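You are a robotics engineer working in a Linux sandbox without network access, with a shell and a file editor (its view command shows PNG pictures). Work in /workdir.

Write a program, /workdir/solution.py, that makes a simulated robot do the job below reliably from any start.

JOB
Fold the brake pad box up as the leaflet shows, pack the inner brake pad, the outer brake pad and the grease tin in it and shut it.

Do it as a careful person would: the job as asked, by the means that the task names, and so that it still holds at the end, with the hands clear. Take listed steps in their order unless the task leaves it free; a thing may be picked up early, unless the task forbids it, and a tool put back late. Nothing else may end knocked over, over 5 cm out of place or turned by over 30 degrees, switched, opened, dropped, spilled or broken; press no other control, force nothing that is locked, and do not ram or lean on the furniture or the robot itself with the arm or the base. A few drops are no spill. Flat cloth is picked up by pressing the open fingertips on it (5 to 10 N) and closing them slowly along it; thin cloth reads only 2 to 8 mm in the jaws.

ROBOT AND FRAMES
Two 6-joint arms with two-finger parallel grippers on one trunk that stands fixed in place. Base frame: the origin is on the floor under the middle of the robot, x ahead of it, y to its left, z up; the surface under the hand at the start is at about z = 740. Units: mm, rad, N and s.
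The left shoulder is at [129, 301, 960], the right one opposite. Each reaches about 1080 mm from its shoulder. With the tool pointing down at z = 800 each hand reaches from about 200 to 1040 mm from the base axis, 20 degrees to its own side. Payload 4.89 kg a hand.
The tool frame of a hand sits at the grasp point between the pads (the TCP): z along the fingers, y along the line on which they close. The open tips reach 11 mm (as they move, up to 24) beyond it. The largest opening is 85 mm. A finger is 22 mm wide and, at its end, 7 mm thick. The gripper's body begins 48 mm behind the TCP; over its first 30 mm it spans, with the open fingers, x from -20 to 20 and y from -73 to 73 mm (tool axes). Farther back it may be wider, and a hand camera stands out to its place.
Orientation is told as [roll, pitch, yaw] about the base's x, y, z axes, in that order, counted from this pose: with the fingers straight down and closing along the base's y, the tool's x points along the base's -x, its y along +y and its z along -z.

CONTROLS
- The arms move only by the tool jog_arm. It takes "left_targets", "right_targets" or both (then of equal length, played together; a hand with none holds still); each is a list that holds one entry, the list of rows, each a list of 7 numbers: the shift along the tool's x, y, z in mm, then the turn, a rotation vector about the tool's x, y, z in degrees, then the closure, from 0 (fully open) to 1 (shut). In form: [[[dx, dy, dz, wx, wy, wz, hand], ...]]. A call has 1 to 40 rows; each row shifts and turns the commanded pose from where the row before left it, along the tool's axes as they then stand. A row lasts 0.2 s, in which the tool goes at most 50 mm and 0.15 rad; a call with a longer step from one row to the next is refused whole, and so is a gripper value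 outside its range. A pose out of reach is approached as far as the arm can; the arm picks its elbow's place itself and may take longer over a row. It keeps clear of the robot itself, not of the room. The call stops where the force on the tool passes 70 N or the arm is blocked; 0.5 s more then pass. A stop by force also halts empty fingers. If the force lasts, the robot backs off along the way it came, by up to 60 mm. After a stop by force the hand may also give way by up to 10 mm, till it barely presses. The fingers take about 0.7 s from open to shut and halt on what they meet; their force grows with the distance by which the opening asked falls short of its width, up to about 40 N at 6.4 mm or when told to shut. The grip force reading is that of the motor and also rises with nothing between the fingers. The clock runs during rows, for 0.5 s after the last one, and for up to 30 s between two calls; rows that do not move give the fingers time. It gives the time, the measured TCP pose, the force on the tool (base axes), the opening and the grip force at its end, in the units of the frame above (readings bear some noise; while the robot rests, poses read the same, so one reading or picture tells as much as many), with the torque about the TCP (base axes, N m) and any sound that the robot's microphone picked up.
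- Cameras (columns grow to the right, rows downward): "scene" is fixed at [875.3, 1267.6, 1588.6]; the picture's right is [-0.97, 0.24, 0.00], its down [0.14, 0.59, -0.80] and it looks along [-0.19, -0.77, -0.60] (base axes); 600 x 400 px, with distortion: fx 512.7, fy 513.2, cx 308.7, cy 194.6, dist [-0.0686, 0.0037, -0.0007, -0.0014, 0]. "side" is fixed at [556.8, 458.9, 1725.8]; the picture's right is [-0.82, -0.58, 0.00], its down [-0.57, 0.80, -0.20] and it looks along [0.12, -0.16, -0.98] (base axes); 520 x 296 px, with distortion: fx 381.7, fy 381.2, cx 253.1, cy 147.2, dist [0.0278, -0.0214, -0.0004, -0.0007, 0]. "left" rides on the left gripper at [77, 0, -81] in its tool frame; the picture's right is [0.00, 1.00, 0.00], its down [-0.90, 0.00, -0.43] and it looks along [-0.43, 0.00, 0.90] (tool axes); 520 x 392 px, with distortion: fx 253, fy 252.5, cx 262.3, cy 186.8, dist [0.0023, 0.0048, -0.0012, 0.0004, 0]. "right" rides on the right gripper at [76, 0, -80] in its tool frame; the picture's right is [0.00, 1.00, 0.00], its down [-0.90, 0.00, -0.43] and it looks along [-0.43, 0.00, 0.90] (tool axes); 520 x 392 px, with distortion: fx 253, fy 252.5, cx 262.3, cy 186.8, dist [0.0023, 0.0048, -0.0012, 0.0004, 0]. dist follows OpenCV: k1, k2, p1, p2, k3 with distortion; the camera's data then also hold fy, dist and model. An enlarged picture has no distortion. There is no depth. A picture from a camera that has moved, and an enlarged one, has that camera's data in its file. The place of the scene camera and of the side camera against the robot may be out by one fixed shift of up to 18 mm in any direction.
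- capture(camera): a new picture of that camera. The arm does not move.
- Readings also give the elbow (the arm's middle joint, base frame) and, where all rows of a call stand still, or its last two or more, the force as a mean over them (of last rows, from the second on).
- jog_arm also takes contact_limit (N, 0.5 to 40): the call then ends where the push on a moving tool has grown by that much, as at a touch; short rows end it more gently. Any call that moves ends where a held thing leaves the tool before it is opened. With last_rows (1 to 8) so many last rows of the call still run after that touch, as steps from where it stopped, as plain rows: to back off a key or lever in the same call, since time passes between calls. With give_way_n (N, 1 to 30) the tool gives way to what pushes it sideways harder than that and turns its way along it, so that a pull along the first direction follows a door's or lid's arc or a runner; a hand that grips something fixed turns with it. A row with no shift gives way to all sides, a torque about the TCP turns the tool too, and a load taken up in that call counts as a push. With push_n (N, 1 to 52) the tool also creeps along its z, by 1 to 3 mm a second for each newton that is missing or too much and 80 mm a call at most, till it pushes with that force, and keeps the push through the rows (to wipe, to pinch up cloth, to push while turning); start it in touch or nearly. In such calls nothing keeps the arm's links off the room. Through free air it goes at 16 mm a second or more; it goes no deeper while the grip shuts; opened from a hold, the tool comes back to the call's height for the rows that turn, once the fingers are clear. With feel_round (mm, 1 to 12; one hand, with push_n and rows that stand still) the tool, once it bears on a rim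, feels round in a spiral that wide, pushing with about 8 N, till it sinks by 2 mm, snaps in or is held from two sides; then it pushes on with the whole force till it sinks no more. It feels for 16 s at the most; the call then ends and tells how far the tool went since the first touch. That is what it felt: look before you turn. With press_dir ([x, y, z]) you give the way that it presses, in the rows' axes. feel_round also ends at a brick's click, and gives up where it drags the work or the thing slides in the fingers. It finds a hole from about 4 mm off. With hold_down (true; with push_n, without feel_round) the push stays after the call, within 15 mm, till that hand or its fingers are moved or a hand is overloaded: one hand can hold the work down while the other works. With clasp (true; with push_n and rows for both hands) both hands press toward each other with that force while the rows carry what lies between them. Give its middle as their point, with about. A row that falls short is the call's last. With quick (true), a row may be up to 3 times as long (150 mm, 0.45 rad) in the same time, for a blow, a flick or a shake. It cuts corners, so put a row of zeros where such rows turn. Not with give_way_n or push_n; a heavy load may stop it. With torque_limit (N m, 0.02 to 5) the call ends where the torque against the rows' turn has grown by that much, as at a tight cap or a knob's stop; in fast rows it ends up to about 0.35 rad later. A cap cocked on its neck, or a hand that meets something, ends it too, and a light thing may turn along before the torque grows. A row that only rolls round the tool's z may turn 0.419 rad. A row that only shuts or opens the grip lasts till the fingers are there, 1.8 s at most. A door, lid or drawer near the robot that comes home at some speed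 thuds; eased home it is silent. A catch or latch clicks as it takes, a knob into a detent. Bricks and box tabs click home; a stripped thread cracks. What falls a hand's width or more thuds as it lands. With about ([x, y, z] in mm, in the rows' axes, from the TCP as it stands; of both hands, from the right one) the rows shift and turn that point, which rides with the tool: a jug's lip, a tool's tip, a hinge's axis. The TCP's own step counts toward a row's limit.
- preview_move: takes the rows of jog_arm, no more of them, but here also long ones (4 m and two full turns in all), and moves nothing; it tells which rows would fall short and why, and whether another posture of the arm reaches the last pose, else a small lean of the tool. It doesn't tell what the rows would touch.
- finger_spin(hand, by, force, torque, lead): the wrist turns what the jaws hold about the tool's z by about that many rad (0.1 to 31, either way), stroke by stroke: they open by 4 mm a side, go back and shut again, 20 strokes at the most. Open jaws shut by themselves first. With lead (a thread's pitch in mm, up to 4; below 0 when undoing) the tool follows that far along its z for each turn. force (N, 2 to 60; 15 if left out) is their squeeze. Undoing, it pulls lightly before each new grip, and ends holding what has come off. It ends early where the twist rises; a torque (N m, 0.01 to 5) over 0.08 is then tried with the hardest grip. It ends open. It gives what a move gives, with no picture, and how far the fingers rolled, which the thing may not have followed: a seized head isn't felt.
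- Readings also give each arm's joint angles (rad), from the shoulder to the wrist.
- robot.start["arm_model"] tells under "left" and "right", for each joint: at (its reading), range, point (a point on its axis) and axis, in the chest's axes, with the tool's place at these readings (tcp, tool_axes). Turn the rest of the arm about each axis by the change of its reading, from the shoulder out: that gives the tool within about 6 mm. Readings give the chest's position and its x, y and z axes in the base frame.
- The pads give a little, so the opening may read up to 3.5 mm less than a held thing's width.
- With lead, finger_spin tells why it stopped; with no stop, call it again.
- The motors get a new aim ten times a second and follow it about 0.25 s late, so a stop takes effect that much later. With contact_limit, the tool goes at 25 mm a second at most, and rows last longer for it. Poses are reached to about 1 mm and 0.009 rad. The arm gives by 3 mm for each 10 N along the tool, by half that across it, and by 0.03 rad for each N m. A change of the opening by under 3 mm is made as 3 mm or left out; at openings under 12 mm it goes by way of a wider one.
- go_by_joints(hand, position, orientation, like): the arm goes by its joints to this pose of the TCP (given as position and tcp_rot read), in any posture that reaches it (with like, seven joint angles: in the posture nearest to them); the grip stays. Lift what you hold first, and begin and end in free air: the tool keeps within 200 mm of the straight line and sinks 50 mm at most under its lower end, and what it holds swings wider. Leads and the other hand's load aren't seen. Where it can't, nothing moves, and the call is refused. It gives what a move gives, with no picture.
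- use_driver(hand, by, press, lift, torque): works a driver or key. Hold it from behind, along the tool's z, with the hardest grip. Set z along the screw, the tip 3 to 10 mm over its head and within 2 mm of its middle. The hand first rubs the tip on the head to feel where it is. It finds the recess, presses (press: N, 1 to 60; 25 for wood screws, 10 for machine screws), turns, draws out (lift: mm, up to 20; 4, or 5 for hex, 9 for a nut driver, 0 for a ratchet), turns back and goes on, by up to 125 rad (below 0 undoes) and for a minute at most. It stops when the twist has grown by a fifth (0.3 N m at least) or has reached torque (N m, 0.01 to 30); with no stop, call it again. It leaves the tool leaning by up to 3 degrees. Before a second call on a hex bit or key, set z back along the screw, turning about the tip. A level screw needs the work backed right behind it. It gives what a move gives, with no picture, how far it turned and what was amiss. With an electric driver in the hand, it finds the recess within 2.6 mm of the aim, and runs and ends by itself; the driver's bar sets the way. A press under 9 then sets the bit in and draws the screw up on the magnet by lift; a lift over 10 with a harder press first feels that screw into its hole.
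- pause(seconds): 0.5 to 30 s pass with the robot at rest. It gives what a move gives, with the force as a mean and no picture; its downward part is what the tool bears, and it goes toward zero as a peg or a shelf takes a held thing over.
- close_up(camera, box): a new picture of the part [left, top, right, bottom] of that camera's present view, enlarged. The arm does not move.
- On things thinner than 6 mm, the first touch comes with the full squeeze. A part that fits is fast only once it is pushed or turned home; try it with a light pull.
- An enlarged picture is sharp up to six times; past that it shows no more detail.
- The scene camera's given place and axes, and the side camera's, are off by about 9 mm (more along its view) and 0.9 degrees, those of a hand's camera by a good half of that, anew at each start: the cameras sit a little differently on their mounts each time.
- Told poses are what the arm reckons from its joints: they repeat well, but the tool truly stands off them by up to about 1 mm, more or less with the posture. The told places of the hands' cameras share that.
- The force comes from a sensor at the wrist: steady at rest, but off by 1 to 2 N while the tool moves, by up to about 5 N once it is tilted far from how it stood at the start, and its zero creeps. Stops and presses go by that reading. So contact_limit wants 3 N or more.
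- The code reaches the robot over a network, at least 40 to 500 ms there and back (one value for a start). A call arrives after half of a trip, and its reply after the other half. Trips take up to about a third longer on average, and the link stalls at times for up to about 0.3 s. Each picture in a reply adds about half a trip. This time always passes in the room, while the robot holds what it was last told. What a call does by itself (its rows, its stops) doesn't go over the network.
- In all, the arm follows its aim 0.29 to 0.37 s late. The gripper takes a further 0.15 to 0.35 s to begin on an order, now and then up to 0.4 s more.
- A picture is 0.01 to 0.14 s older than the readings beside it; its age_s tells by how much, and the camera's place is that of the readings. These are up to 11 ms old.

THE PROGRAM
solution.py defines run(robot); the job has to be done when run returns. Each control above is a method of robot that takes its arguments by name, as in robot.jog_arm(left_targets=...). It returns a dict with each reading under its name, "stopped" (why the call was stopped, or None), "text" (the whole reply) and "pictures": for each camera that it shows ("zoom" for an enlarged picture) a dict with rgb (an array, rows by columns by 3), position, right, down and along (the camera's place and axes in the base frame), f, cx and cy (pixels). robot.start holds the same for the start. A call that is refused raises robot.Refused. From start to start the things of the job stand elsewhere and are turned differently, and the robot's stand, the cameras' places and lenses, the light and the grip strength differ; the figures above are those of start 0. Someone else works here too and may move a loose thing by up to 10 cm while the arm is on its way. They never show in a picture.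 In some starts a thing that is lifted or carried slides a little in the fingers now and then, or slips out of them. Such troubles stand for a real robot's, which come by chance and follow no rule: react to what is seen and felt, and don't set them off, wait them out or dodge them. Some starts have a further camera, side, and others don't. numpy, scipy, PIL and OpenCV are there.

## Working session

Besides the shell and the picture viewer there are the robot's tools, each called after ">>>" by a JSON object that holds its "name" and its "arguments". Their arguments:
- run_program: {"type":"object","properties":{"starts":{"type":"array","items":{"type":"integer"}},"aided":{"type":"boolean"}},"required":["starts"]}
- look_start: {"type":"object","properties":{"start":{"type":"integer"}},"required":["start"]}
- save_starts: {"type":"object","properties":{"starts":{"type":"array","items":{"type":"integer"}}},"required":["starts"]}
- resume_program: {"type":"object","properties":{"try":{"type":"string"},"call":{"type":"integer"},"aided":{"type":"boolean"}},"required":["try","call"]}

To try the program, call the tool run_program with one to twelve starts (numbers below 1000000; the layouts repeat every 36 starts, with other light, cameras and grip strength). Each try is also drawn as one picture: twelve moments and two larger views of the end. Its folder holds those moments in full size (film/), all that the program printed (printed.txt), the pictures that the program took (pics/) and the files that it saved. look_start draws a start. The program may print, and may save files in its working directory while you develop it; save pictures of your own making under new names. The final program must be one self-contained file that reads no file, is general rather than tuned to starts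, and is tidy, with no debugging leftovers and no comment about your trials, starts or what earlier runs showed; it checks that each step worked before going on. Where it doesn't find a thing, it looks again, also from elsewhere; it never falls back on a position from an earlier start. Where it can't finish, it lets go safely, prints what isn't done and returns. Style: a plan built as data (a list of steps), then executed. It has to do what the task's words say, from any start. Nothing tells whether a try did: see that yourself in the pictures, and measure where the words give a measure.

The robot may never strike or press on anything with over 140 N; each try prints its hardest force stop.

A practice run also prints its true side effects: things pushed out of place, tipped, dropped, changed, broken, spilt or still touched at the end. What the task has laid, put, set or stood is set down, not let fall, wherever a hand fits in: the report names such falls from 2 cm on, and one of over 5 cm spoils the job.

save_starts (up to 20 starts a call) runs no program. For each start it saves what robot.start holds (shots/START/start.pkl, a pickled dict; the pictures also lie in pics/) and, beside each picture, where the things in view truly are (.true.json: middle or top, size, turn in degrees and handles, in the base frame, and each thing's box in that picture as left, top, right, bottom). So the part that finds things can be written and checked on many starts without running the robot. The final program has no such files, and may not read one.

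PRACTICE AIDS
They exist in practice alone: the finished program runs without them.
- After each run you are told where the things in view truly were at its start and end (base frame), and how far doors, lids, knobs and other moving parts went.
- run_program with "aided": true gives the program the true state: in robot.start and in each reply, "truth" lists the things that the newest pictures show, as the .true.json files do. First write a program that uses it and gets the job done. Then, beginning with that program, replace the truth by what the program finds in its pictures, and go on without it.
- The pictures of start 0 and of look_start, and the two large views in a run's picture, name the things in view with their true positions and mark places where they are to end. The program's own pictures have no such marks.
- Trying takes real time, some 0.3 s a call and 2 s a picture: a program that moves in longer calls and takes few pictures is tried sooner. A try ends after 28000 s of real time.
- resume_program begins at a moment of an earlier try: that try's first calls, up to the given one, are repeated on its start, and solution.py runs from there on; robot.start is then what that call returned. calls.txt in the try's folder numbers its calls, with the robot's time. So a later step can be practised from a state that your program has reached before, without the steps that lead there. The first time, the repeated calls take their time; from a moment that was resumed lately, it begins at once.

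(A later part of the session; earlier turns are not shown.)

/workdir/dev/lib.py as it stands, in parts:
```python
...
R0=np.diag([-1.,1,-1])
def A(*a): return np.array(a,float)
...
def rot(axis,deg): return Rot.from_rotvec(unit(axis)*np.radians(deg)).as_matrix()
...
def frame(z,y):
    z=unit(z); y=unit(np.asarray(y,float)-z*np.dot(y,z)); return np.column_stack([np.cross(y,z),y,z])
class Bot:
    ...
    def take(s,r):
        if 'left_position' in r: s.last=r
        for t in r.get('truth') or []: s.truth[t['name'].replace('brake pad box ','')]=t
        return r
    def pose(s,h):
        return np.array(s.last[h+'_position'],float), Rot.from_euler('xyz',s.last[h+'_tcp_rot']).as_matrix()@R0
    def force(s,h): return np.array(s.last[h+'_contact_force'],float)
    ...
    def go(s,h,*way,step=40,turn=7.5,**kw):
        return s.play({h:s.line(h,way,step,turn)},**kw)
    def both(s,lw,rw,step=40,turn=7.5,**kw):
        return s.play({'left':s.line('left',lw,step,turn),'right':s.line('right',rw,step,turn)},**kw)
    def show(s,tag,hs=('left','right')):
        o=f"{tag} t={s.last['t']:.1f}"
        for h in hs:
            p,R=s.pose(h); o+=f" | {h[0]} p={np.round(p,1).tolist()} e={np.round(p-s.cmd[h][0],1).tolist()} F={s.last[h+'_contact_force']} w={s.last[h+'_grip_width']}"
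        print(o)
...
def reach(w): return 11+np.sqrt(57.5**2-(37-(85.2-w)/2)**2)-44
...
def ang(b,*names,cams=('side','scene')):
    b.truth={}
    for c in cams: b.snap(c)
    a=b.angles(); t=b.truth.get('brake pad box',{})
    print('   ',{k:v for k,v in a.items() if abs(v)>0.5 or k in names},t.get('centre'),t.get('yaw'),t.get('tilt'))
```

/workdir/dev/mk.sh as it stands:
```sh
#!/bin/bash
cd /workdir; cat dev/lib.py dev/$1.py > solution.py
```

View /workdir/tmp/a.png

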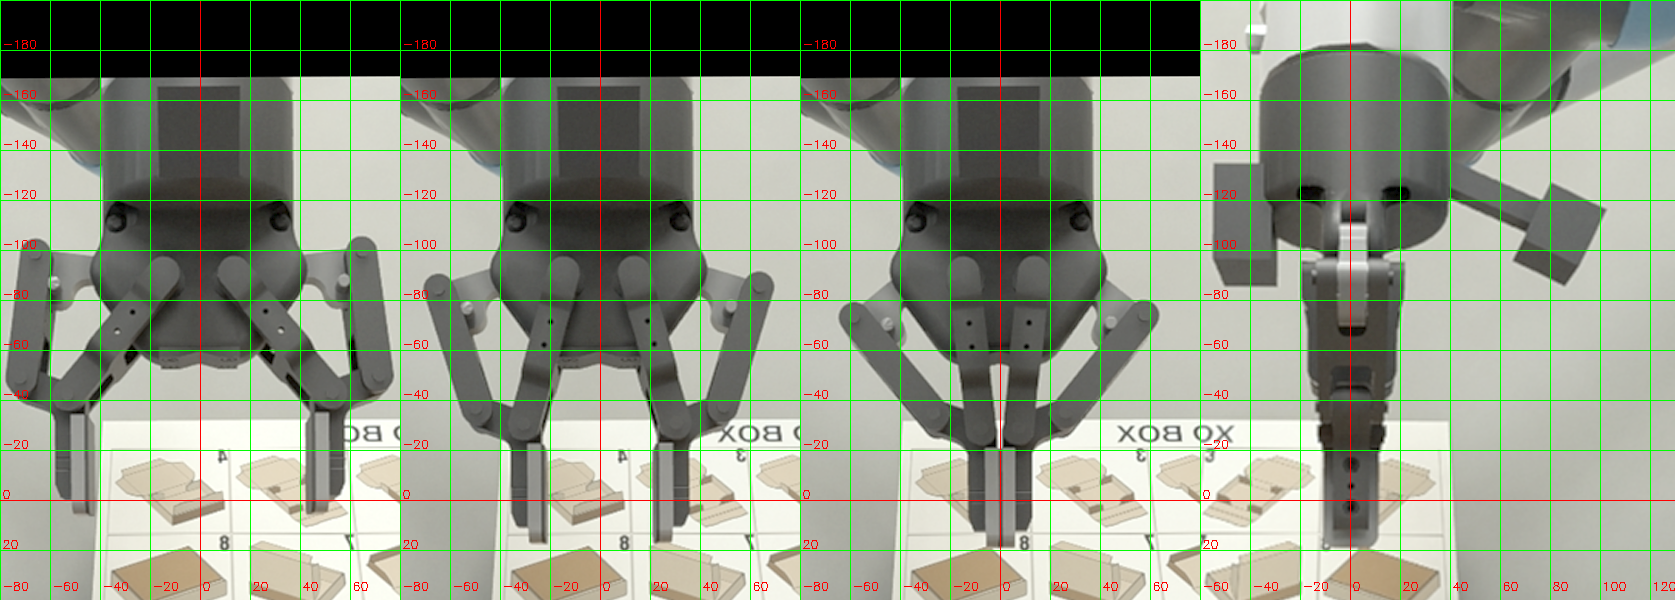

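```bash
cd /workdir
cat > dev/e3.py <<'E'
def run(robot):
    b=Bot(robot)
    c=A(724,-54,740); Rb=rot(Z,91.4)
    W=lambda x,y,z: c+Rb@A(x,y,z)
    Rr=rot(X,20)@R0; Rl=Rb@frame(-Z,A(0,1,0))
    print(Rl)
    if Rl[1,0]<0: Rl=Rl@rot(Z,180)
    b.both([(W(134.5+11+6,0,200),Rl,1),(W(134.5+17,0,24+10),Rl,1)],[(W(-60,0,200),Rr,1),(W(-60,0,10)-Rr[:,2]*24,Rr,1)])
    b.go('left',(W(134.5+17,0,24+.4),Rl,1)); b.show('l')
    r=b.go('right',(None,None,1),push_n=20,hold_down=True); b.show('hold'); print(r['text'][:300])
    for i in range(8):
        b.go('left',(W(134.5+12-i,0,24+.4),Rl,1)); b.show(f'in {i}')
        if b.force('left')[1]>5: break
    x0=134.5+12-i-11
    L=43
    def tip(th):
        t=np.radians(th); x=(x0-L)+L*np.cos(t)+1.5*np.sin(t); z=L*np.sin(t)+.4
        return W(x+11,0,24+z-min(th/60,1)*3)
    for th in (5,10,20,30,45,60):
        b.go('left',(tip(th),Rl,1),step=2); b.show(f'th {th}'); ang(b,'right side',cams=('scene',))
    b.go('left',(tip(60)+Rb@A(30,0,-10),Rl,1),step=5); ang(b,'right side')
    b.take(robot.pause(seconds=10)); ang(b,'right side')
E
dev/mk.sh e3
```

```text
(no output)
```

>>> {"name": "run_program", "arguments": {"starts": [10], "aided": true}}

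```text
start 10: the program ran to its end; ended at 32 s after 25 calls; force stops 0; side effects: pad box is still touched; picture: runs/006_start10/film.png
truly, at the start (base frame, mm): brake pad box middle [724.0, -54.0, 741.0], turned 91.0 degrees; inner brake pad middle [916.0, -284.0, 749.0], turned -2.0 degrees; brake pad box inside top [722.0, -54.0, 743.0], turned 91.0 degrees; outer brake pad middle [705.0, -301.0, 749.0], turned -43.0 degrees; grease tin middle [577.0, -296.0, 749.0], turned 173.0 degrees; brake pad box right lid wing middle [532.0, 45.0, 741.0], turned to 0.0 degrees (shut 90.0, open 0.0); brake pad box right back ear middle [626.0, 56.0, 741.0], turned to 0.0 degrees (shut 90.0, open 0.0); brake pad box lid middle [537.0, -59.0, 741.0], turned to 0.0 degrees (shut 90.0, open 0.0); brake pad box back wall middle [628.0, -56.0, 741.0], turned to -0.0 degrees (shut 90.0, open 0.0); brake pad box right side middle [721.0, 59.0, 741.0], turned to 0.0 degrees (shut 90.0, open 0.0); brake pad box lid flap middle [451.0, -61.0, 741.0], turned to 0.0 degrees (shut 90.0, open 0.0); brake pad box left lid wing middle [537.0, -162.0, 741.0], turned to 0.0 degrees (shut 90.0, open 0.0); brake pad box right front ear middle [819.0, 61.0, 741.0], turned to -0.0 degrees (shut 90.0, open 0.0); brake pad box left back ear middle [631.0, -169.0, 741.0], turned to 0.0 degrees (shut 90.0, open 0.0); brake pad box front wall middle [819.0, -52.0, 741.0], turned to -0.0 degrees (shut 90.0, open 0.0); brake pad box left side middle [726.0, -167.0, 741.0], turned to 0.0 degrees (shut 90.0, open 0.0)
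truly, at the end (base frame, mm): brake pad box middle [725.0, -52.0, 741.0], turned 91.0 degrees; inner brake pad middle [916.0, -284.0, 749.0], turned -2.0 degrees; brake pad box inside top [723.0, -52.0, 743.0], turned 91.0 degrees; outer brake pad middle [705.0, -301.0, 749.0], turned -43.0 degrees; brake pad box left side middle [728.0, -165.0, 741.0], turned to 0.1 degrees (shut 90.0, open 0.0); brake pad box right side middle [722.0, 61.0, 742.0], turned to 0.1 degrees (shut 90.0, open 0.0); brake pad box left back ear middle [632.0, -167.0, 742.0], turned to 0.1 degrees (shut 90.0, open 0.0); brake pad box left front ear middle [825.0, -163.0, 742.0], turned to 0.0 degrees (shut 90.0, open 0.0); brake pad box right back ear middle [627.0, 59.0, 742.0], turned to 0.0 degrees (shut 90.0, open 0.0); brake pad box right front ear middle [820.0, 63.0, 742.0], turned to -0.0 degrees (shut 90.0, open 0.0); brake pad box front wall middle [821.0, -50.0, 742.0], turned to 0.0 degrees (shut 90.0, open 0.0); brake pad box back wall middle [629.0, -54.0, 741.0], turned to 0.1 degrees (shut 90.0, open 0.0); brake pad box wall top middle [845.0, -49.0, 742.0], turned to -0.0 degrees (shut 90.0, open 0.0); brake pad box inner wall middle [870.0, -49.0, 742.0], turned to -0.0 degrees (shut 90.0, open 0.0); brake pad box left lid wing middle [538.0, -160.0, 741.0], turned to 0.0 degrees (shut 90.0, open 0.0); brake pad box lid middle [539.0, -57.0, 742.0], turned to -0.1 degrees (shut 90.0, open 0.0)
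truly, parts that move: brake pad box right lid wing turns from 90 (shut) to 0 (open) degrees: 0 at the start, 0 to 0 on the way, -0 at the end; brake pad box right back ear turns from 90 (shut) to 0 (open) degrees: 0 at the start, 0 to 0 on the way, 0 at the end; brake pad box lid turns from 90 (shut) to 0 (open) degrees: 0 at the start, -0.1 to 0 on the way, -0.1 at the end; brake pad box back wall turns from 90 (shut) to 0 (open) degrees: -0 at the start, -0 to 0.1 on the way, 0.1 at the end; brake pad box right side turns from 90 (shut) to 0 (open) degrees: 0 at the start, 0 to 0.1 on the way, 0.1 at the end; brake pad box lid flap turns from 90 (shut) to 0 (open) degrees: 0 at the start, 0 to 0 on the way, 0 at the end; brake pad box left lid wing turns from 90 (shut) to 0 (open) degrees: 0 at the start, 0 to 0 on the way, 0 at the end; brake pad box right front ear turns from 90 (shut) to 0 (open) degrees: -0 at the start, -0 to -0 on the way, -0 at the end
0.5, -0.3] F=[-0.2, -0.7, 0.0] w=0.0
hold t=6.0 | l p=[720.2, 97.7, 764.7] e=[-0.1, 0.2, 0.3] F=[0.3, 0.2, 0.2] w=0.0 | r p=[725.1, -120.2, 767.3] e=[0.0, 0.0, 0.0] F=[-0.6, -0.9, 0.1] w=0.0
t: 6.0
left_position: [720.2, 97.7, 764.7]
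left_tcp_rot: [0.002, 0.002, -1.545]
left_contact_force: [0.3, 0.2, 0.2]
left_ft_torque: [-0.03, 0.04, 0.0]
left_grip_width: 0.0
left_grasp_force: 28.8
left_joint angles: [0.272, 0.827, 0.0, 1.405, 2.234, 1.573, -1.274]
left_elbow: [360.0, 329.0, 1248.1]
ri
in 0 t=7.0 | l p=[720.5, 92.2, 765.3] e=[0.1, -0.3, 0.9] F=[-0.3, 0.3, 0.3] w=0.0 | r p=[725.6, -118.2, 764.6] e=[0.5, 2.0, -2.7] F=[-5.2, -5.9, 16.7] w=0.0
in 1 t=7.9 | l p=[720.1, 92.1, 765.4] e=[-0.3, 0.6, 1.0] F=[-0.4, 3.5, 0.1] w=0.0 | r p=[725.6, -118.1, 764.5] e=[0.5, 2.1, -2.8] F=[-4.7, -6.1, 17.8] w=0.0
in 2 t=8.8 | l p=[720.0, 92.1, 764.9] e=[-0.5, 1.6, 0.5] F=[-0.2, 3.9, 0.5] w=0.0 | r p=[725.6, -118.1, 764.5] e=[0.5, 2.1, -2.8] F=[-4.8, -6.1, 18.2] w=0.0
in 3 t=9.7 | l p=[720.2, 92.0, 765.1] e=[-0.3, 2.5, 0.7] F=[0.2, 7.0, 0.2] w=0.0 | r p=[725.6, -118.1, 764.5] e=[0.5, 2.1, -2.8] F=[-4.9, -6.1, 18.2] w=0.0
th 5 t=10.8 | l p=[719.7, 89.1, 768.6] e=[-0.8, -0.3, 0.7] F=[0.2, 0.4, -0.4] w=0.0 | r p=[725.6, -118.1, 764.5] e=[0.5, 2.1, -2.8] F=[-4.7, -5.8, 18.1] w=0.0
    {'right side': 0.1} [724.0, -53.0, 741.0] 91.0 0
th 10 t=12.0 | l p=[719.6, 88.9, 772.1] e=[-0.9, -0.2, 0.7] F=[-0.2, 0.5, -0.6] w=0.0 | r p=[725.7, -118.0, 764.5] e=[0.6, 2.2, -2.8] F=[-4.7, -6.0, 18.6] w=0.0
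    {'right side': 0.1} [724.0, -53.0, 741.0] 91.0 0
th 20 t=13.6 | l p=[719.7, 87.7, 778.9] e=[-0.8, 0.3, 0.8] F=[-0.3, 0.3, -0.5] w=0.0 | r p=[725.7, -117.9, 764.5] e=[0.6, 2.3, -2.8] F=[-4.2, -5.1, 18.2] w=0.0
    {'right side': 0.1} [724.0, -53.0, 741.0] 91.0 0
th 30 t=15.2 | l p=[720.0, 84.7, 785.0] e=[-0.6, 0.3, 0.6] F=[0.1, 0.0, 0.1] w=0.0 | r p=[725.7, -117.9, 764.5] e=[0.6, 2.3, -2.8] F=[-4.5, -5.4, 18.2] w=0.0
    {'right side': 0.1} [724.0, -53.0, 741.0] 91.0 0
th 45 t=17.1 | l p=[720.2, 78.4, 793.5] e=[-0.6, 0.5, 0.9] F=[-0.6, 0.2, -0.2] w=0.0 | r p=[725.8, -117.8, 764.5] e=[0.7, 2.4, -2.8] F=[-4.3, -4.8, 18.0] w=0.0
    {'right side': 0.1} [724.0, -53.0, 741.0] 91.0 0
th 60 t=19.1 | l p=[720.0, 69.9, 799.6] e=[-1.0, 0.6, 1.0] F=[0.1, 0.5, -0.3] w=0.0 | r p=[725.8, -117.7, 764.5] e=[0.7, 2.5, -2.8] F=[-5.1, -6.2, 18.2] w=0.0
    {'right side': 0.1} [724.0, -53.0, 741.0] 91.0 0
    {'right side': 0.1} [725.0, -52.0, 741.0] 91.0 0
    {'right side': 0.1} [725.0, -52.0, 741.0] 91.0 0
```

```bash
cd /workdir; cat > dev/e4.py <<'E'
def run(robot):
    b=Bot(robot)
    c=A(724,-54,740); Rb=rot(Z,91.4)
    W=lambda x,y,z: c+Rb@A(x,y,z)
    Rr=R0@rot(Z,90)
    if Rr[1,0]>0: Rr=Rr@rot(Z,180)
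    Rl=Rr@rot(Z,180)
    b.both([(W(70,0,200),Rl,1),(W(70,0,24+8),Rl,1)],[(W(-134.5-17,0,230),Rr,1),(W(-134.5-17,0,60),Rr,1)])
    b.go('left',(W(70,0,24+3-14),Rl,1),step=3); b.show('hold',['left'])
    for pre in (3,6):
        b.go('right',(W(-134.5-16,0,24+10),Rr,1),(W(-134.5-16,0,24-1.5),Rr,1),step=4); b.show('down',['right'])
        b.go('right',(W(-134.5-11+pre,0,24-1.5),Rr,1),step=1); 
        for i in range(9):
            p=b.pose('right')[0]; print(pre,i,np.round(Rb.T@(p-c),1),np.round(Rb.T@b.force('right'),1))
            q=b.cmd['right'][0]+Z*.8
            b.go('right',(q,Rr,1),(q,Rr,1),(q,Rr,1))
        ang(b,'left side',cams=('side',))
        b.go('right',(W(-134.5-16,0,24+10),Rr,1))
E
dev/mk.sh e4
```

```text
(no output)
```

>>> {"name": "run_program", "arguments": {"starts": [10], "aided": true}}

```text
start 10: the program ran to its end; ended at 42 s after 28 calls; force stops 0; side effects: pad box is still touched; picture: runs/007_start10/film.png
truly, at the start (base frame, mm): brake pad box middle [724.0, -54.0, 741.0], turned 91.0 degrees; inner brake pad middle [916.0, -284.0, 749.0], turned -2.0 degrees; brake pad box inside top [722.0, -54.0, 743.0], turned 91.0 degrees; outer brake pad middle [705.0, -301.0, 749.0], turned -43.0 degrees; grease tin middle [577.0, -296.0, 749.0], turned 173.0 degrees; brake pad box right lid wing middle [532.0, 45.0, 741.0], turned to 0.0 degrees (shut 90.0, open 0.0); brake pad box right back ear middle [626.0, 56.0, 741.0], turned to 0.0 degrees (shut 90.0, open 0.0); brake pad box lid middle [537.0, -59.0, 741.0], turned to 0.0 degrees (shut 90.0, open 0.0); brake pad box back wall middle [628.0, -56.0, 741.0], turned to -0.0 degrees (shut 90.0, open 0.0); brake pad box right side middle [721.0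, 59.0, 741.0], turned to 0.0 degrees (shut 90.0, open 0.0); brake pad box lid flap middle [451.0, -61.0, 741.0], turned to 0.0 degrees (shut 90.0, open 0.0); brake pad box left lid wing middle [537.0, -162.0, 741.0], turned to 0.0 degrees (shut 90.0, open 0.0); brake pad box right front ear middle [819.0, 61.0, 741.0], turned to -0.0 degrees (shut 90.0, open 0.0); brake pad box left back ear middle [631.0, -169.0, 741.0], turned to 0.0 degrees (shut 90.0, open 0.0); brake pad box front wall middle [819.0, -52.0, 741.0], turned to -0.0 degrees (shut 90.0, open 0.0); brake pad box left side middle [726.0, -167.0, 741.0], turned to 0.0 degrees (shut 90.0, open 0.0)
truly, at the end (base frame, mm): brake pad box middle [725.0, -53.0, 741.0], turned 91.0 degrees; inner brake pad middle [916.0, -284.0, 749.0], turned -2.0 degrees; brake pad box inside top [724.0, -53.0, 743.0], turned 91.0 degrees; outer brake pad middle [705.0, -301.0, 749.0], turned -43.0 degrees; grease tin middle [577.0, -296.0, 749.0], turned 173.0 degrees; brake pad box right side middle [723.0, 60.0, 741.0], turned to 0.1 degrees (shut 90.0, open 0.0); brake pad box left side middle [728.0, -166.0, 742.0], turned to -0.0 degrees (shut 90.0, open 0.0); brake pad box right back ear middle [628.0, 58.0, 742.0], turned to 0.1 degrees (shut 90.0, open 0.0); brake pad box left back ear middle [633.0, -168.0, 741.0], turned to 0.0 degrees (shut 90.0, open 0.0); brake pad box right front ear middle [820.0, 62.0, 742.0], turned to 0.0 degrees (shut 90.0, open 0.0); brake pad box left front ear middle [826.0, -163.0, 742.0], turned to -0.0 degrees (shut 90.0, open 0.0); brake pad box front wall middle [821.0, -51.0, 742.0], turned to 0.0 degrees (shut 90.0, open 0.0); brake pad box back wall middle [630.0, -55.0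, 741.0], turned to 0.1 degrees (shut 90.0, open 0.0); brake pad box wall top middle [846.0, -50.0, 742.0], turned to -0.0 degrees (shut 90.0, open 0.0); brake pad box inner wall middle [870.0, -49.0, 742.0], turned to -0.0 degrees (shut 90.0, open 0.0); brake pad box right lid wing middle [534.0, 46.0, 742.0], turned to 0.0 degrees (shut 90.0, open 0.0)
truly, parts that move: brake pad box right lid wing turns from 90 (shut) to 0 (open) degrees: 0 at the start, 0 to 0 on the way, 0 at the end; brake pad box right back ear turns from 90 (shut) to 0 (open) degrees: 0 at the start, 0 to 0.1 on the way, 0.1 at the end; brake pad box lid turns from 90 (shut) to 0 (open) degrees: 0 at the start, 0 to 0 on the way, 0 at the end; brake pad box back wall turns from 90 (shut) to 0 (open) degrees: -0 at the start, -0 to 0.1 on the way, 0.1 at the end; brake pad box right side turns from 90 (shut) to 0 (open) degrees: 0 at the start, 0 to 0.1 on the way, 0.1 at the end; brake pad box lid flap turns from 90 (shut) to 0 (open) degrees: 0 at the start, 0 to 0 on the way, 0 at the end; brake pad box left lid wing turns from 90 (shut) to 0 (open) degrees: 0 at the start, 0 to 0 on the way, 0 at the end; brake pad box right front ear turns from 90 (shut) to 0 (open) degrees: -0 at the start, -0 to -0 on the way, 0 at the end
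  short left 12.9 t: 6.4
left_position: [722.1, 16.2, 765.9]
left_tcp_rot: [0.004, 0.0, -1.569]
left_contact_force: [-7.5, 3.8, 24.9]
left_ft_torque: [0.08, 0.16, -0.01]
left_grip_width: 0.0
left_grasp_force: 34.3
left_joint angles: [0.375, 0.909, 0.0, 1.239, 2.152, 1.573, -1.196]
left_elbow: [369.0, 291.0, 1221.1]
r
hold t=6.4 | l p=[722.1, 16.2, 765.9] e=[0.0, 0.0, 0.0] F=[-7.5, 3.8, 24.9] w=0.0
down t=9.2 | r p=[726.9, -204.3, 763.9] e=[-0.8, 0.2, 1.4] F=[-0.6, 1.1, -0.4] w=0.0
3 0 [-145.6    0.3   24. ] [-7.1  0.6  1. ]
3 1 [-145.6    0.3   24.3] [-7.1  0.3 -0.7]
3 2 [-145.3    0.4   24.4] [-7.1  0.4 -0.6]
3 3 [-145.3    0.2   25.7] [-8.   0.1 -1.2]
3 4 [-1.452e+02  1.000e-01  2.680e+01] [-7.7  0.1 -2. ]
3 5 [-145.1    0.    26.9] [-7.9  0.1 -2. ]
3 6 [-145.3    0.2   27.6] [-7.4  0.4 -2.4]
3 7 [-145.     0.    28.2] [-6.9 -0.2 -2.2]
3 8 [-145.     0.    28.9] [-7.5 -0.2 -2.3]
    {'left side': 7.5} [724.0, -54.0, 741.0] 91.0 0
down t=25.9 | r p=[727.0, -204.3, 763.4] e=[-0.7, 0.2, 0.9] F=[-1.3, 0.4, -0.8] w=0.0
6 0 [-144.7   -0.3   23.7] [-15.    1.6   0.5]
6 1 [-144.4   -0.7   24.2] [-13.9  -0.1  -0.7]
6 2 [-144.4   -0.6   24.7] [-13.9   0.2  -0.9]
6 3 [-144.3   -0.4   26. ] [-13.3   0.1  -1.7]
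6 4 [-144.2   -0.4   26.3] [-13.5   0.4  -1.8]
6 5 [-144.    -0.6   27.7] [-13.5   0.2  -1.7]
6 6 [-144.    -0.6   27.7] [-13.2   0.7  -2. ]
6 7 [-143.7   -0.5   28.6] [-12.5   0.7  -1.7]
6 8 [-143.5   -0.3   29.7] [-12.6   0.1  -1.8]
    {'left side': 8.1} [725.0, -53.0, 741.0] 91.0 0
```

```bash
cd /workdir; sed -i 's/err>12/err>18/g' dev/lib.py; sed -i "s/r\['text'\]\[:300\]/r['text'][-200:]/" dev/lib.py; cat > dev/e5.py <<'E'
np.set_printoptions(suppress=True)
def run(robot):
    b=Bot(robot)
    c=A(724,-54,740); Rb=rot(Z,91.4)
    W=lambda x,y,z: c+Rb@A(x,y,z)
    Rr=R0@rot(Z,90)
    if Rr[1,0]>0: Rr=Rr@rot(Z,180)
    Rl=Rr@rot(Z,180)
    b.both([(W(70,0,200),Rl,1),(W(70,0,24+8),Rl,1)],[(W(-134.5-17,0,230),Rr,1),(W(-134.5-17,0,60),Rr,1)])
    b.go('left',(W(70,0,24+3-12),Rl,1),step=3)
    L=43;pre=3.5
    def log(t): print(t,np.round(Rb.T@(b.pose('right')[0]-c),1),np.round(Rb.T@b.force('right'),1),end='')
    b.go('right',(W(-134.5-16,0,24+10),Rr,1),(W(-134.5-16,0,24-1.5),Rr,1),step=4)
    b.go('right',(W(-134.5-11+pre,0,24-1.5),Rr,1),step=1)
    def arc(th):
        t=np.radians(th); r=L-pre
        return W(-91.5-11-r*np.cos(t),0,24-1+r*np.sin(t))
    th0=0
    for th in (10,20,30,45):
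        b.go('right',*[(arc(t),Rr,1) for t in np.arange(th0+2.5,th+.1,2.5)]); th0=th
        log(th); ang(b,'left side',cams=('side',))
    b.go('right',(arc(45)+Rb@A(-25,0,0),Rr,1),step=5); log('rel'); ang(b,'left side',cams=('side',))
    b.take(robot.pause(seconds=10)); ang(b,'left side',cams=('side',))
    def face(th,r=33):
        t=np.radians(th)
        if th<90:
            return W(-91.5-11-L*np.cos(t)-1.5*np.sin(t),0,24+max(2,L*np.sin(t)-20))
        return W(-91.5-11-r*np.cos(t)-1.5*np.sin(t),0,24+1.5+r*np.sin(t)-1.5*np.cos(t))
    b.go('right',(W(-155,0,24+2),Rr,1),step=5)
    for top in (70,90,110,130,150):
        b.go('right',*[(face(t),Rr,1) for t in np.arange(30,top+.1,5)],step=6); log(top); ang(b,'left side',cams=('side',))
        b.go('right',*[(face(t),Rr,1) for t in np.arange(top,29,-10)],step=12); log('rel'); ang(b,'left side',cams=('side',))
        b.take(robot.pause(seconds=10)); ang(b,'left side',cams=('side',))
    for i in range(3):
        b.take(robot.pause(seconds=30)); ang(b,'left side',cams=('side',))
E
dev/mk.sh e5
```

```text
(no output)
```

>>> {"name": "run_program", "arguments": {"starts": [10], "aided": true}}

```text
start 10: the program ran to its end; ended at 214 s after 53 calls; force stops 0; side effects: pad box is still touched; picture: runs/008_start10/film.png
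truly, at the start (base frame, mm): brake pad box middle [724.0, -54.0, 741.0], turned 91.0 degrees; inner brake pad middle [916.0, -284.0, 749.0], turned -2.0 degrees; brake pad box inside top [722.0, -54.0, 743.0], turned 91.0 degrees; outer brake pad middle [705.0, -301.0, 749.0], turned -43.0 degrees; grease tin middle [577.0, -296.0, 749.0], turned 173.0 degrees; brake pad box right lid wing middle [532.0, 45.0, 741.0], turned to 0.0 degrees (shut 90.0, open 0.0); brake pad box right back ear middle [626.0, 56.0, 741.0], turned to 0.0 degrees (shut 90.0, open 0.0); brake pad box lid middle [537.0, -59.0, 741.0], turned to 0.0 degrees (shut 90.0, open 0.0); brake pad box back wall middle [628.0, -56.0, 741.0], turned to -0.0 degrees (shut 90.0, open 0.0); brake pad box right side middle [721.0, 59.0, 741.0], turned to 0.0 degrees (shut 90.0, open 0.0); brake pad box lid flap middle [451.0, -61.0, 741.0], turned to 0.0 degrees (shut 90.0, open 0.0); brake pad box left lid wing middle [537.0, -162.0, 741.0], turned to 0.0 degrees (shut 90.0, open 0.0); brake pad box right front ear middle [819.0, 61.0, 741.0], turned to -0.0 degrees (shut 90.0, open 0.0); brake pad box left back ear middle [631.0, -169.0, 741.0], turned to 0.0 degrees (shut 90.0, open 0.0); brake pad box front wall middle [819.0, -52.0, 741.0], turned to -0.0 degrees (shut 90.0, open 0.0); brake pad box left side middle [726.0, -167.0, 741.0], turned to 0.0 degrees (shut 90.0, open 0.0)
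truly, at the end (base frame, mm): brake pad box middle [725.0, -55.0, 741.0], turned 91.0 degrees; inner brake pad middle [916.0, -284.0, 749.0], turned -2.0 degrees; brake pad box inside top [724.0, -55.0, 743.0], turned 91.0 degrees; outer brake pad middle [705.0, -301.0, 749.0], turned -43.0 degrees; grease tin middle [577.0, -296.0, 749.0], turned 173.0 degrees; brake pad box left side middle [727.0, -168.0, 742.0], turned to 0.0 degrees (shut 90.0, open 0.0); brake pad box right side middle [723.0, 58.0, 742.0], turned to 0.3 degrees (shut 90.0, open 0.0); brake pad box left back ear middle [632.0, -170.0, 742.0], turned to 0.1 degrees (shut 90.0, open 0.0); brake pad box left front ear middle [825.0, -166.0, 742.0], turned to -0.0 degrees (shut 90.0, open 0.0); brake pad box right back ear middle [628.0, 56.0, 742.0], turned to 0.1 degrees (shut 90.0, open 0.0); brake pad box right front ear middle [821.0, 60.0, 742.0], turned to -0.0 degrees (shut 90.0, open 0.0); brake pad box front wall middle [821.0, -53.0, 742.0], turned to 0.0 degrees (shut 90.0, open 0.0); brake pad box back wall middle [630.0, -57.0, 741.0], turned to 0.1 degrees (shut 90.0, open 0.0); brake pad box wall top middle [846.0, -53.0, 742.0], turned to -0.0 degrees (shut 90.0, open 0.0); brake pad box inner wall middle [870.0, -52.0, 742.0], turned to -0.0 degrees (shut 90.0, open 0.0); brake pad box left lid wing middle [538.0, -162.0, 742.0], turned to -0.0 degrees (shut 90.0, open 0.0)
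truly, parts that move: brake pad box right lid wing turns from 90 (shut) to 0 (open) degrees: 0 at the start, 0 to 0 on the way, 0 at the end; brake pad box right back ear turns from 90 (shut) to 0 (open) degrees: 0 at the start, 0 to 0.1 on the way, 0.1 at the end; brake pad box lid turns from 90 (shut) to 0 (open) degrees: 0 at the start, 0 to 0 on the way, 0 at the end; brake pad box back wall turns from 90 (shut) to 0 (open) degrees: -0 at the start, -0 to 0.1 on the way, 0.1 at the end; brake pad box right side turns from 90 (shut) to 0 (open) degrees: 0 at the start, 0 to 0.3 on the way, 0.3 at the end; brake pad box lid flap turns from 90 (shut) to 0 (open) degrees: 0 at the start, 0 to 0 on the way, 0 at the end; brake pad box left lid wing turns from 90 (shut) to 0 (open) degrees: 0 at the start, 0 to 0 on the way, -0 at the end; brake pad box right front ear turns from 90 (shut) to 0 (open) degrees: -0 at the start, -0 to -0 on the way, -0 at the end
10 [-144.8    0.2   29.6] [-7.   0.3 -2.9]    {'left side': 8.0} [724.0, -54.0, 741.0] 91.0 0
20 [-139.5    0.4   36.9] [-0.3  0.3 -0.9]    {'left side': -0.0} [724.0, -54.0, 741.0] 91.0 0
30 [-136.8    0.3   43.4] [-0.2  1.5 -1.1]    {'left side': -0.0} [724.0, -54.0, 741.0] 91.0 0
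45 [-130.8    0.6   51.8] [-0.  -0.1 -1.5]    {'left side': -0.0} [724.0, -54.0, 741.0] 91.0 0
rel [-155.6    0.5   51.7] [ 1.   0.6 -0.9]    {'left side': -0.0} [724.0, -54.0, 741.0] 91.0 0
    {'left side': 0.0} [725.0, -54.0, 741.0] 91.0 0
70 [-118.9    0.5   45.4] [-0.3  0.6 -1.4]    {'left side': 0.0} [725.0, -54.0, 741.0] 91.0 0
rel [-140.9    0.4   26.7] [ 0.4  1.3 -0.5]    {'left side': 0.0} [725.0, -54.0, 741.0] 91.0 0
    {'left side': 0.0} [725.0, -55.0, 741.0] 91.0 0
90 [-104.3    0.5   59.2] [-0.3  0.6 -0.9]    {'left side': 0.0} [725.0, -55.0, 741.0] 91.0 0
rel [-141.     0.4   26.5] [-0.1  0.3  0.3]    {'left side': 0.0} [725.0, -55.0, 741.0] 91.0 0
    {'left side': 0.0} [725.0, -55.0, 741.0] 91.0 0
110 [-93.3   0.8  57.9] [ 0.2  0.1 -1.4]    {'left side': 0.0} [725.0, -55.0, 741.0] 91.0 0
rel [-140.7    0.6   26.7] [ 0.4  0.2 -0.3]    {'left side': 0.0} [725.0, -55.0, 741.0] 91.0 0
    {'left side': 0.0} [725.0, -55.0, 741.0] 91.0 0
130 [-83.2   0.8  52.2] [-0.2  0.9 -0.8]    {'left side': 0.0} [725.0, -55.0, 741.0] 91.0 0
rel [-141.4    1.7   26.9] [-0.1  0.6 -0.1]    {'left side': 0.0} [725.0, -55.0, 741.0] 91.0 0
    {'left side': 0.0} [725.0, -55.0, 741.0] 91.0 0
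150 [-75.2   1.3  44.4] [0.5 0.6 0.2]    {'left side': 0.0} [725.0, -55.0, 741.0] 91.0 0
rel [-141.7    2.2   26.9] [ 0.2  0.1 -1.4]    {'left side': 0.0} [725.0, -55.0, 741.0] 91.0 0
    {'left side': 0.0} [725.0, -55.0, 741.0] 91.0 0
    {'left side': 0.0} [725.0, -55.0, 741.0] 91.0 0
    {'left side': 0.0} [725.0, -55.0, 741.0] 91.0 0
    {'left side': 0.0} [725.0, -55.0, 741.0] 91.0 0
```

```bash
cd /workdir; sed -i 's/L=43;pre=3.5/L=43;pre=8/; s/24+3-12/24+3-16/; s/for th in (10,20,30,45)/for th in (5,10,15,20,25,30,40,50)/; s/arc(45)/arc(50)/' dev/e5.py; sed -i 's/t=np.radians(th); r=L-pre/t=np.radians(th); r=L-pre*(1-th\/200)/; s/24-1+r\*np.sin(t)/24-1+(L-pre*1.3)*np.sin(t)/' dev/e5.py; dev/mk.sh e5
```

```text
(no output)
```

>>> {"name": "run_program", "arguments": {"starts": [10], "aided": true}}

```text
start 10: the program ran to its end; ended at 219 s after 61 calls; force stops 0; side effects: pad box is still touched; picture: runs/009_start10/film.png
truly, at the start (base frame, mm): brake pad box middle [724.0, -54.0, 741.0], turned 91.0 degrees; inner brake pad middle [916.0, -284.0, 749.0], turned -2.0 degrees; brake pad box inside top [722.0, -54.0, 743.0], turned 91.0 degrees; outer brake pad middle [705.0, -301.0, 749.0], turned -43.0 degrees; grease tin middle [577.0, -296.0, 749.0], turned 173.0 degrees; brake pad box right lid wing middle [532.0, 45.0, 741.0], turned to 0.0 degrees (shut 90.0, open 0.0); brake pad box right back ear middle [626.0, 56.0, 741.0], turned to 0.0 degrees (shut 90.0, open 0.0); brake pad box lid middle [537.0, -59.0, 741.0], turned to 0.0 degrees (shut 90.0, open 0.0); brake pad box back wall middle [628.0, -56.0, 741.0], turned to -0.0 degrees (shut 90.0, open 0.0); brake pad box right side middle [721.0,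 59.0, 741.0], turned to 0.0 degrees (shut 90.0, open 0.0); brake pad box lid flap middle [451.0, -61.0, 741.0], turned to 0.0 degrees (shut 90.0, open 0.0); brake pad box left lid wing middle [537.0, -162.0, 741.0], turned to 0.0 degrees (shut 90.0, open 0.0); brake pad box right front ear middle [819.0, 61.0, 741.0], turned to -0.0 degrees (shut 90.0, open 0.0); brake pad box left back ear middle [631.0, -169.0, 741.0], turned to 0.0 degrees (shut 90.0, open 0.0); brake pad box front wall middle [819.0, -52.0, 741.0], turned to -0.0 degrees (shut 90.0, open 0.0); brake pad box left side middle [726.0, -167.0, 741.0], turned to 0.0 degrees (shut 90.0, open 0.0)
truly, at the end (base frame, mm): brake pad box middle [726.0, -55.0, 741.0], turned 91.0 degrees; inner brake pad middle [916.0, -284.0, 749.0], turned -2.0 degrees; brake pad box inside top [725.0, -55.0, 743.0], turned 91.0 degrees; outer brake pad middle [705.0, -301.0, 749.0], turned -43.0 degrees; grease tin middle [577.0, -296.0, 749.0], turned 173.0 degrees; brake pad box left side middle [728.0, -152.0, 762.0], turned to 73.5 degrees (shut 90.0, open 0.0); brake pad box right side middle [724.0, 58.0, 742.0], turned to 0.2 degrees (shut 90.0, open 0.0); brake pad box left back ear middle [633.0, -154.0, 762.0], turned to -0.7 degrees (shut 90.0, open 0.0); brake pad box right back ear middle [629.0, 56.0, 742.0], turned to 0.2 degrees (shut 90.0, open 0.0); brake pad box left front ear middle [826.0, -151.0, 762.0], turned to -0.7 degrees (shut 90.0, open 0.0); brake pad box right front ear middle [822.0, 60.0, 742.0], turned to 0.0 degrees (shut 90.0, open 0.0); brake pad box back wall middle [631.0, -57.0, 741.0], turned to 0.1 degrees (shut 90.0, open 0.0); brake pad box front wall middle [822.0, -53.0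, 742.0], turned to 0.0 degrees (shut 90.0, open 0.0); brake pad box wall top middle [847.0, -52.0, 742.0], turned to -0.0 degrees (shut 90.0, open 0.0); brake pad box inner wall middle [871.0, -52.0, 742.0], turned to -0.0 degrees (shut 90.0, open 0.0); brake pad box left lid wing middle [539.0, -162.0, 742.0], turned to -0.0 degrees (shut 90.0, open 0.0)
truly, parts that move: brake pad box right lid wing turns from 90 (shut) to 0 (open) degrees: 0 at the start, 0 to 0 on the way, 0 at the end; brake pad box right back ear turns from 90 (shut) to 0 (open) degrees: 0 at the start, 0 to 0.2 on the way, 0.2 at the end; brake pad box lid turns from 90 (shut) to 0 (open) degrees: 0 at the start, 0 to 0 on the way, 0 at the end; brake pad box back wall turns from 90 (shut) to 0 (open) degrees: -0 at the start, -0 to 0.1 on the way, 0.1 at the end; brake pad box right side turns from 90 (shut) to 0 (open) degrees: 0 at the start, 0 to 0.2 on the way, 0.2 at the end; brake pad box lid flap turns from 90 (shut) to 0 (open) degrees: 0 at the start, 0 to 0 on the way, 0 at the end; brake pad box left lid wing turns from 90 (shut) to 0 (open) degrees: 0 at the start, 0 to 0 on the way, -0 at the end; brake pad box right front ear turns from 90 (shut) to 0 (open) degrees: -0 at the start, -0 to -0 on the way, 0 at the end
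 91.0 0
10 [-143.3   -0.7   27.9] [-15.9   0.4  -1.5]    {'left side': 6.7} [725.0, -53.0, 741.0] 91.0 0
15 [-142.9   -0.8   30.7] [-15.8  -1.2  -2.2]    {'left side': 10.7} [725.0, -53.0, 741.0] 91.0 0
20 [-142.5   -1.    33.3] [-15.4  -1.   -2.4]    {'left side': 14.1} [725.0, -53.0, 741.0] 91.0 0
25 [-141.7   -0.8   35.9] [-18.2  -0.6  -1.1]    {'left side': 17.7} [725.0, -53.0, 741.0] 91.0 0
30 [-140.3   -0.5   39.6] [-17.2  -0.4   0. ]    {'left side': 22.7} [725.0, -52.0, 741.0] 91.0 0
40 [-137.1   -1.    46. ] [-17.4   0.9   3.4]    {'left side': 32.1} [725.0, -52.0, 741.0] 91.0 0
50 [-132.9   -0.9   51.6] [-17.4   2.6   8.3]    {'left side': 41.6} [725.0, -52.0, 741.0] 91.0 0
rel [-150.9   -0.3   47.8] [ 0.3  0.6 -0.6]    {'left side': 16.9} [725.0, -52.0, 741.0] 91.0 0
    {'left side': 16.9} [726.0, -53.0, 741.0] 91.0 0
70 [-120.5   -0.7   45.8] [-5.7 -0.4  1.7]    {'left side': 65.7} [726.0, -53.0, 741.0] 91.0 0
rel [-139.7    0.3   26.6] [ 0.   1.1 -0.8]    {'left side': 31.2} [726.0, -53.0, 741.0] 91.0 0
    {'left side': 31.1} [726.0, -53.0, 741.0] 91.0 0
90 [-105.2    0.3   57.2] [-3.6  1.7 -2.9]    {'left side': 87.6} [726.0, -53.0, 741.0] 91.0 0
rel [-140.1    0.    26.2] [ 0.2  1.1 -0.8]    {'left side': 43.7} [726.0, -53.0, 741.0] 91.0 0
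    {'left side': 43.7} [726.0, -54.0, 741.0] 91.0 0
110 [-94.1   0.3  57.3] [-4.4  1.5 -0.8]    {'left side': 106.0} [726.0, -54.0, 741.0] 91.0 0
rel [-140.8    0.2   26.2] [ 1.3 -0.2 -0.6]    {'left side': 53.3} [726.0, -54.0, 741.0] 91.0 0
    {'left side': 53.3} [726.0, -54.0, 741.0] 91.0 0
130 [-84.3   0.5  53.1] [-3.8  1.   0.2]    {'left side': 125.0} [726.0, -54.0, 741.0] 91.0 0
rel [-141.     0.6   26.6] [ 0.4  0.8 -0.1]    {'left side': 63.8} [726.0, -54.0, 741.0] 91.0 0
    {'left side': 63.8} [726.0, -54.0, 741.0] 91.0 0
150 [-77.1   1.   47.5] [-8.   2.5  6.9]    {'left side': 139.8, 'left back ear': -9.6, 'left front ear': -9.7} [726.0, -54.0, 741.0] 91.0 0
rel [-140.9    1.    26.9] [-0.1  0.6 -0.6]    {'left side': 73.6, 'left back ear': -0.8, 'left front ear': -0.8} [726.0, -54.0, 741.0] 91.0 0
    {'left side': 73.5, 'left back ear': -0.8, 'left front ear': -0.8} [726.0, -54.0, 741.0] 91.0 0
    {'left side': 73.5, 'left back ear': -0.8, 'left front ear': -0.8} [726.0, -54.0, 741.0] 91.0 0
    {'left side': 73.5, 'left back ear': -0.8, 'left front ear': -0.8} [726.0, -55.0, 741.0] 91.0 0
    {'left side': 73.5, 'left back ear': -0.7, 'left front ear': -0.7} [726.0, -55.0, 741.0] 91.0 0
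```

```bash
cd /workdir
python3 -c "import mujoco" 2>&1 | tail -1; pip list 2>/dev/null | head -30
cat > dev/kin.py <<'E'
SIDE={'left':1,'right':-1}
def ik(hand,p,R):
    """Vectorised: joint angles, link points."""
    s=SIDE[hand]; p=np.atleast_2d(p); R=R.reshape(-1,3,3)
    B=A(60,420*s,960); z=R[:,:,2]; W=p-242*z; d=W-B
    rho=np.maximum(np.hypot(d[:,0],d[:,1]),135)
    phi=np.arctan2(d[:,1],d[:,0])+s*np.arcsin(134/rho)
    e=np.stack([np.cos(phi),np.sin(phi),0*phi],1); n=np.stack([-np.sin(phi),np.cos(phi),0*phi],1)
    a=np.cross(z,n); a/=np.maximum(np.linalg.norm(a,axis=1,keepdims=True),1e-6)
    P=W-100*a; r=((P-B)*e).sum(1); h=P[:,2]-960; D=np.hypot(r,h)
    q3=np.arccos(np.clip((D*D-425**2-392**2)/(2*425*392),-1,1))
    q1=np.arctan2(r,h)-np.arctan2(392*np.sin(q3),425+392*np.cos(q3))
    q4=q1+q3-np.arctan2((a*e).sum(1),a[:,2])+np.pi/2
    q5=np.arccos(np.clip(-s*(z*n).sum(1),-1,1))
    q6=s*np.arctan2((R[:,:,1]*a).sum(1)*-1,(R[:,:,0]*a).sum(1)*-1)
    E=B+425*(np.sin(q1)[:,None]*e+np.cos(q1)[:,None]*Z)
    return dict(q=np.stack([-s*phi,q1,q3,q4,q5,q6],1),D=D,B=B+0*W,E=E,P=P,W=W,n=-s*n,a=a,z=z)
E
cat > tmp/t.py <<'E'
import sys; sys.path.insert(0,'dev')
from lib import *
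exec(open('dev/kin.py').read())
np.set_printoptions(suppress=True,precision=3)
for h,p,r,q in [('left',[515.5,530.1,978.5],[0,0,0],[-0.527,-0.016,2.019,2.004,1.571,-0.527]),('right',[560.8,-13.3,991.6],[0,-.002,-.002],[0.473,0.38,1.503,1.885,1.571,0.475]),
 ('right',[698.5,-54.5,1014.6],[-0.002,0.441,0.002],[0.295,0.916,0.511,1.002,1.449,0.267]),('left',[720.2,97.7,764.7],[0.002,0.002,-1.545],[0.272,0.827,1.405,2.234,1.573,-1.274])]:
    k=ik(h,A(*p),Rot.from_euler('xyz',r).as_matrix()@R0); print(k['q'][0],q,k['E'][0]+7*k['n'][0])
E
python3 tmp/t.py
```

```text
[-0.527 -0.016  2.02   2.004  1.571 -0.527] [-0.527, -0.016, 2.019, 2.004, 1.571, -0.527] [  57.654  410.535 1384.946]
[0.473 0.381 1.504 1.887 1.572 0.475] [0.473, 0.38, 1.503, 1.885, 1.571, 0.475] [ 197.344 -341.817 1354.586]
[0.296 0.917 0.511 1.002 1.449 0.267] [0.295, 0.916, 0.511, 1.002, 1.449, 0.267] [ 380.555 -314.975 1218.627]
[ 0.272  0.828  1.405  2.234  1.573 -1.273] [0.272, 0.827, 1.405, 2.234, 1.573, -1.274] [ 359.61   329.308 1247.546]
```

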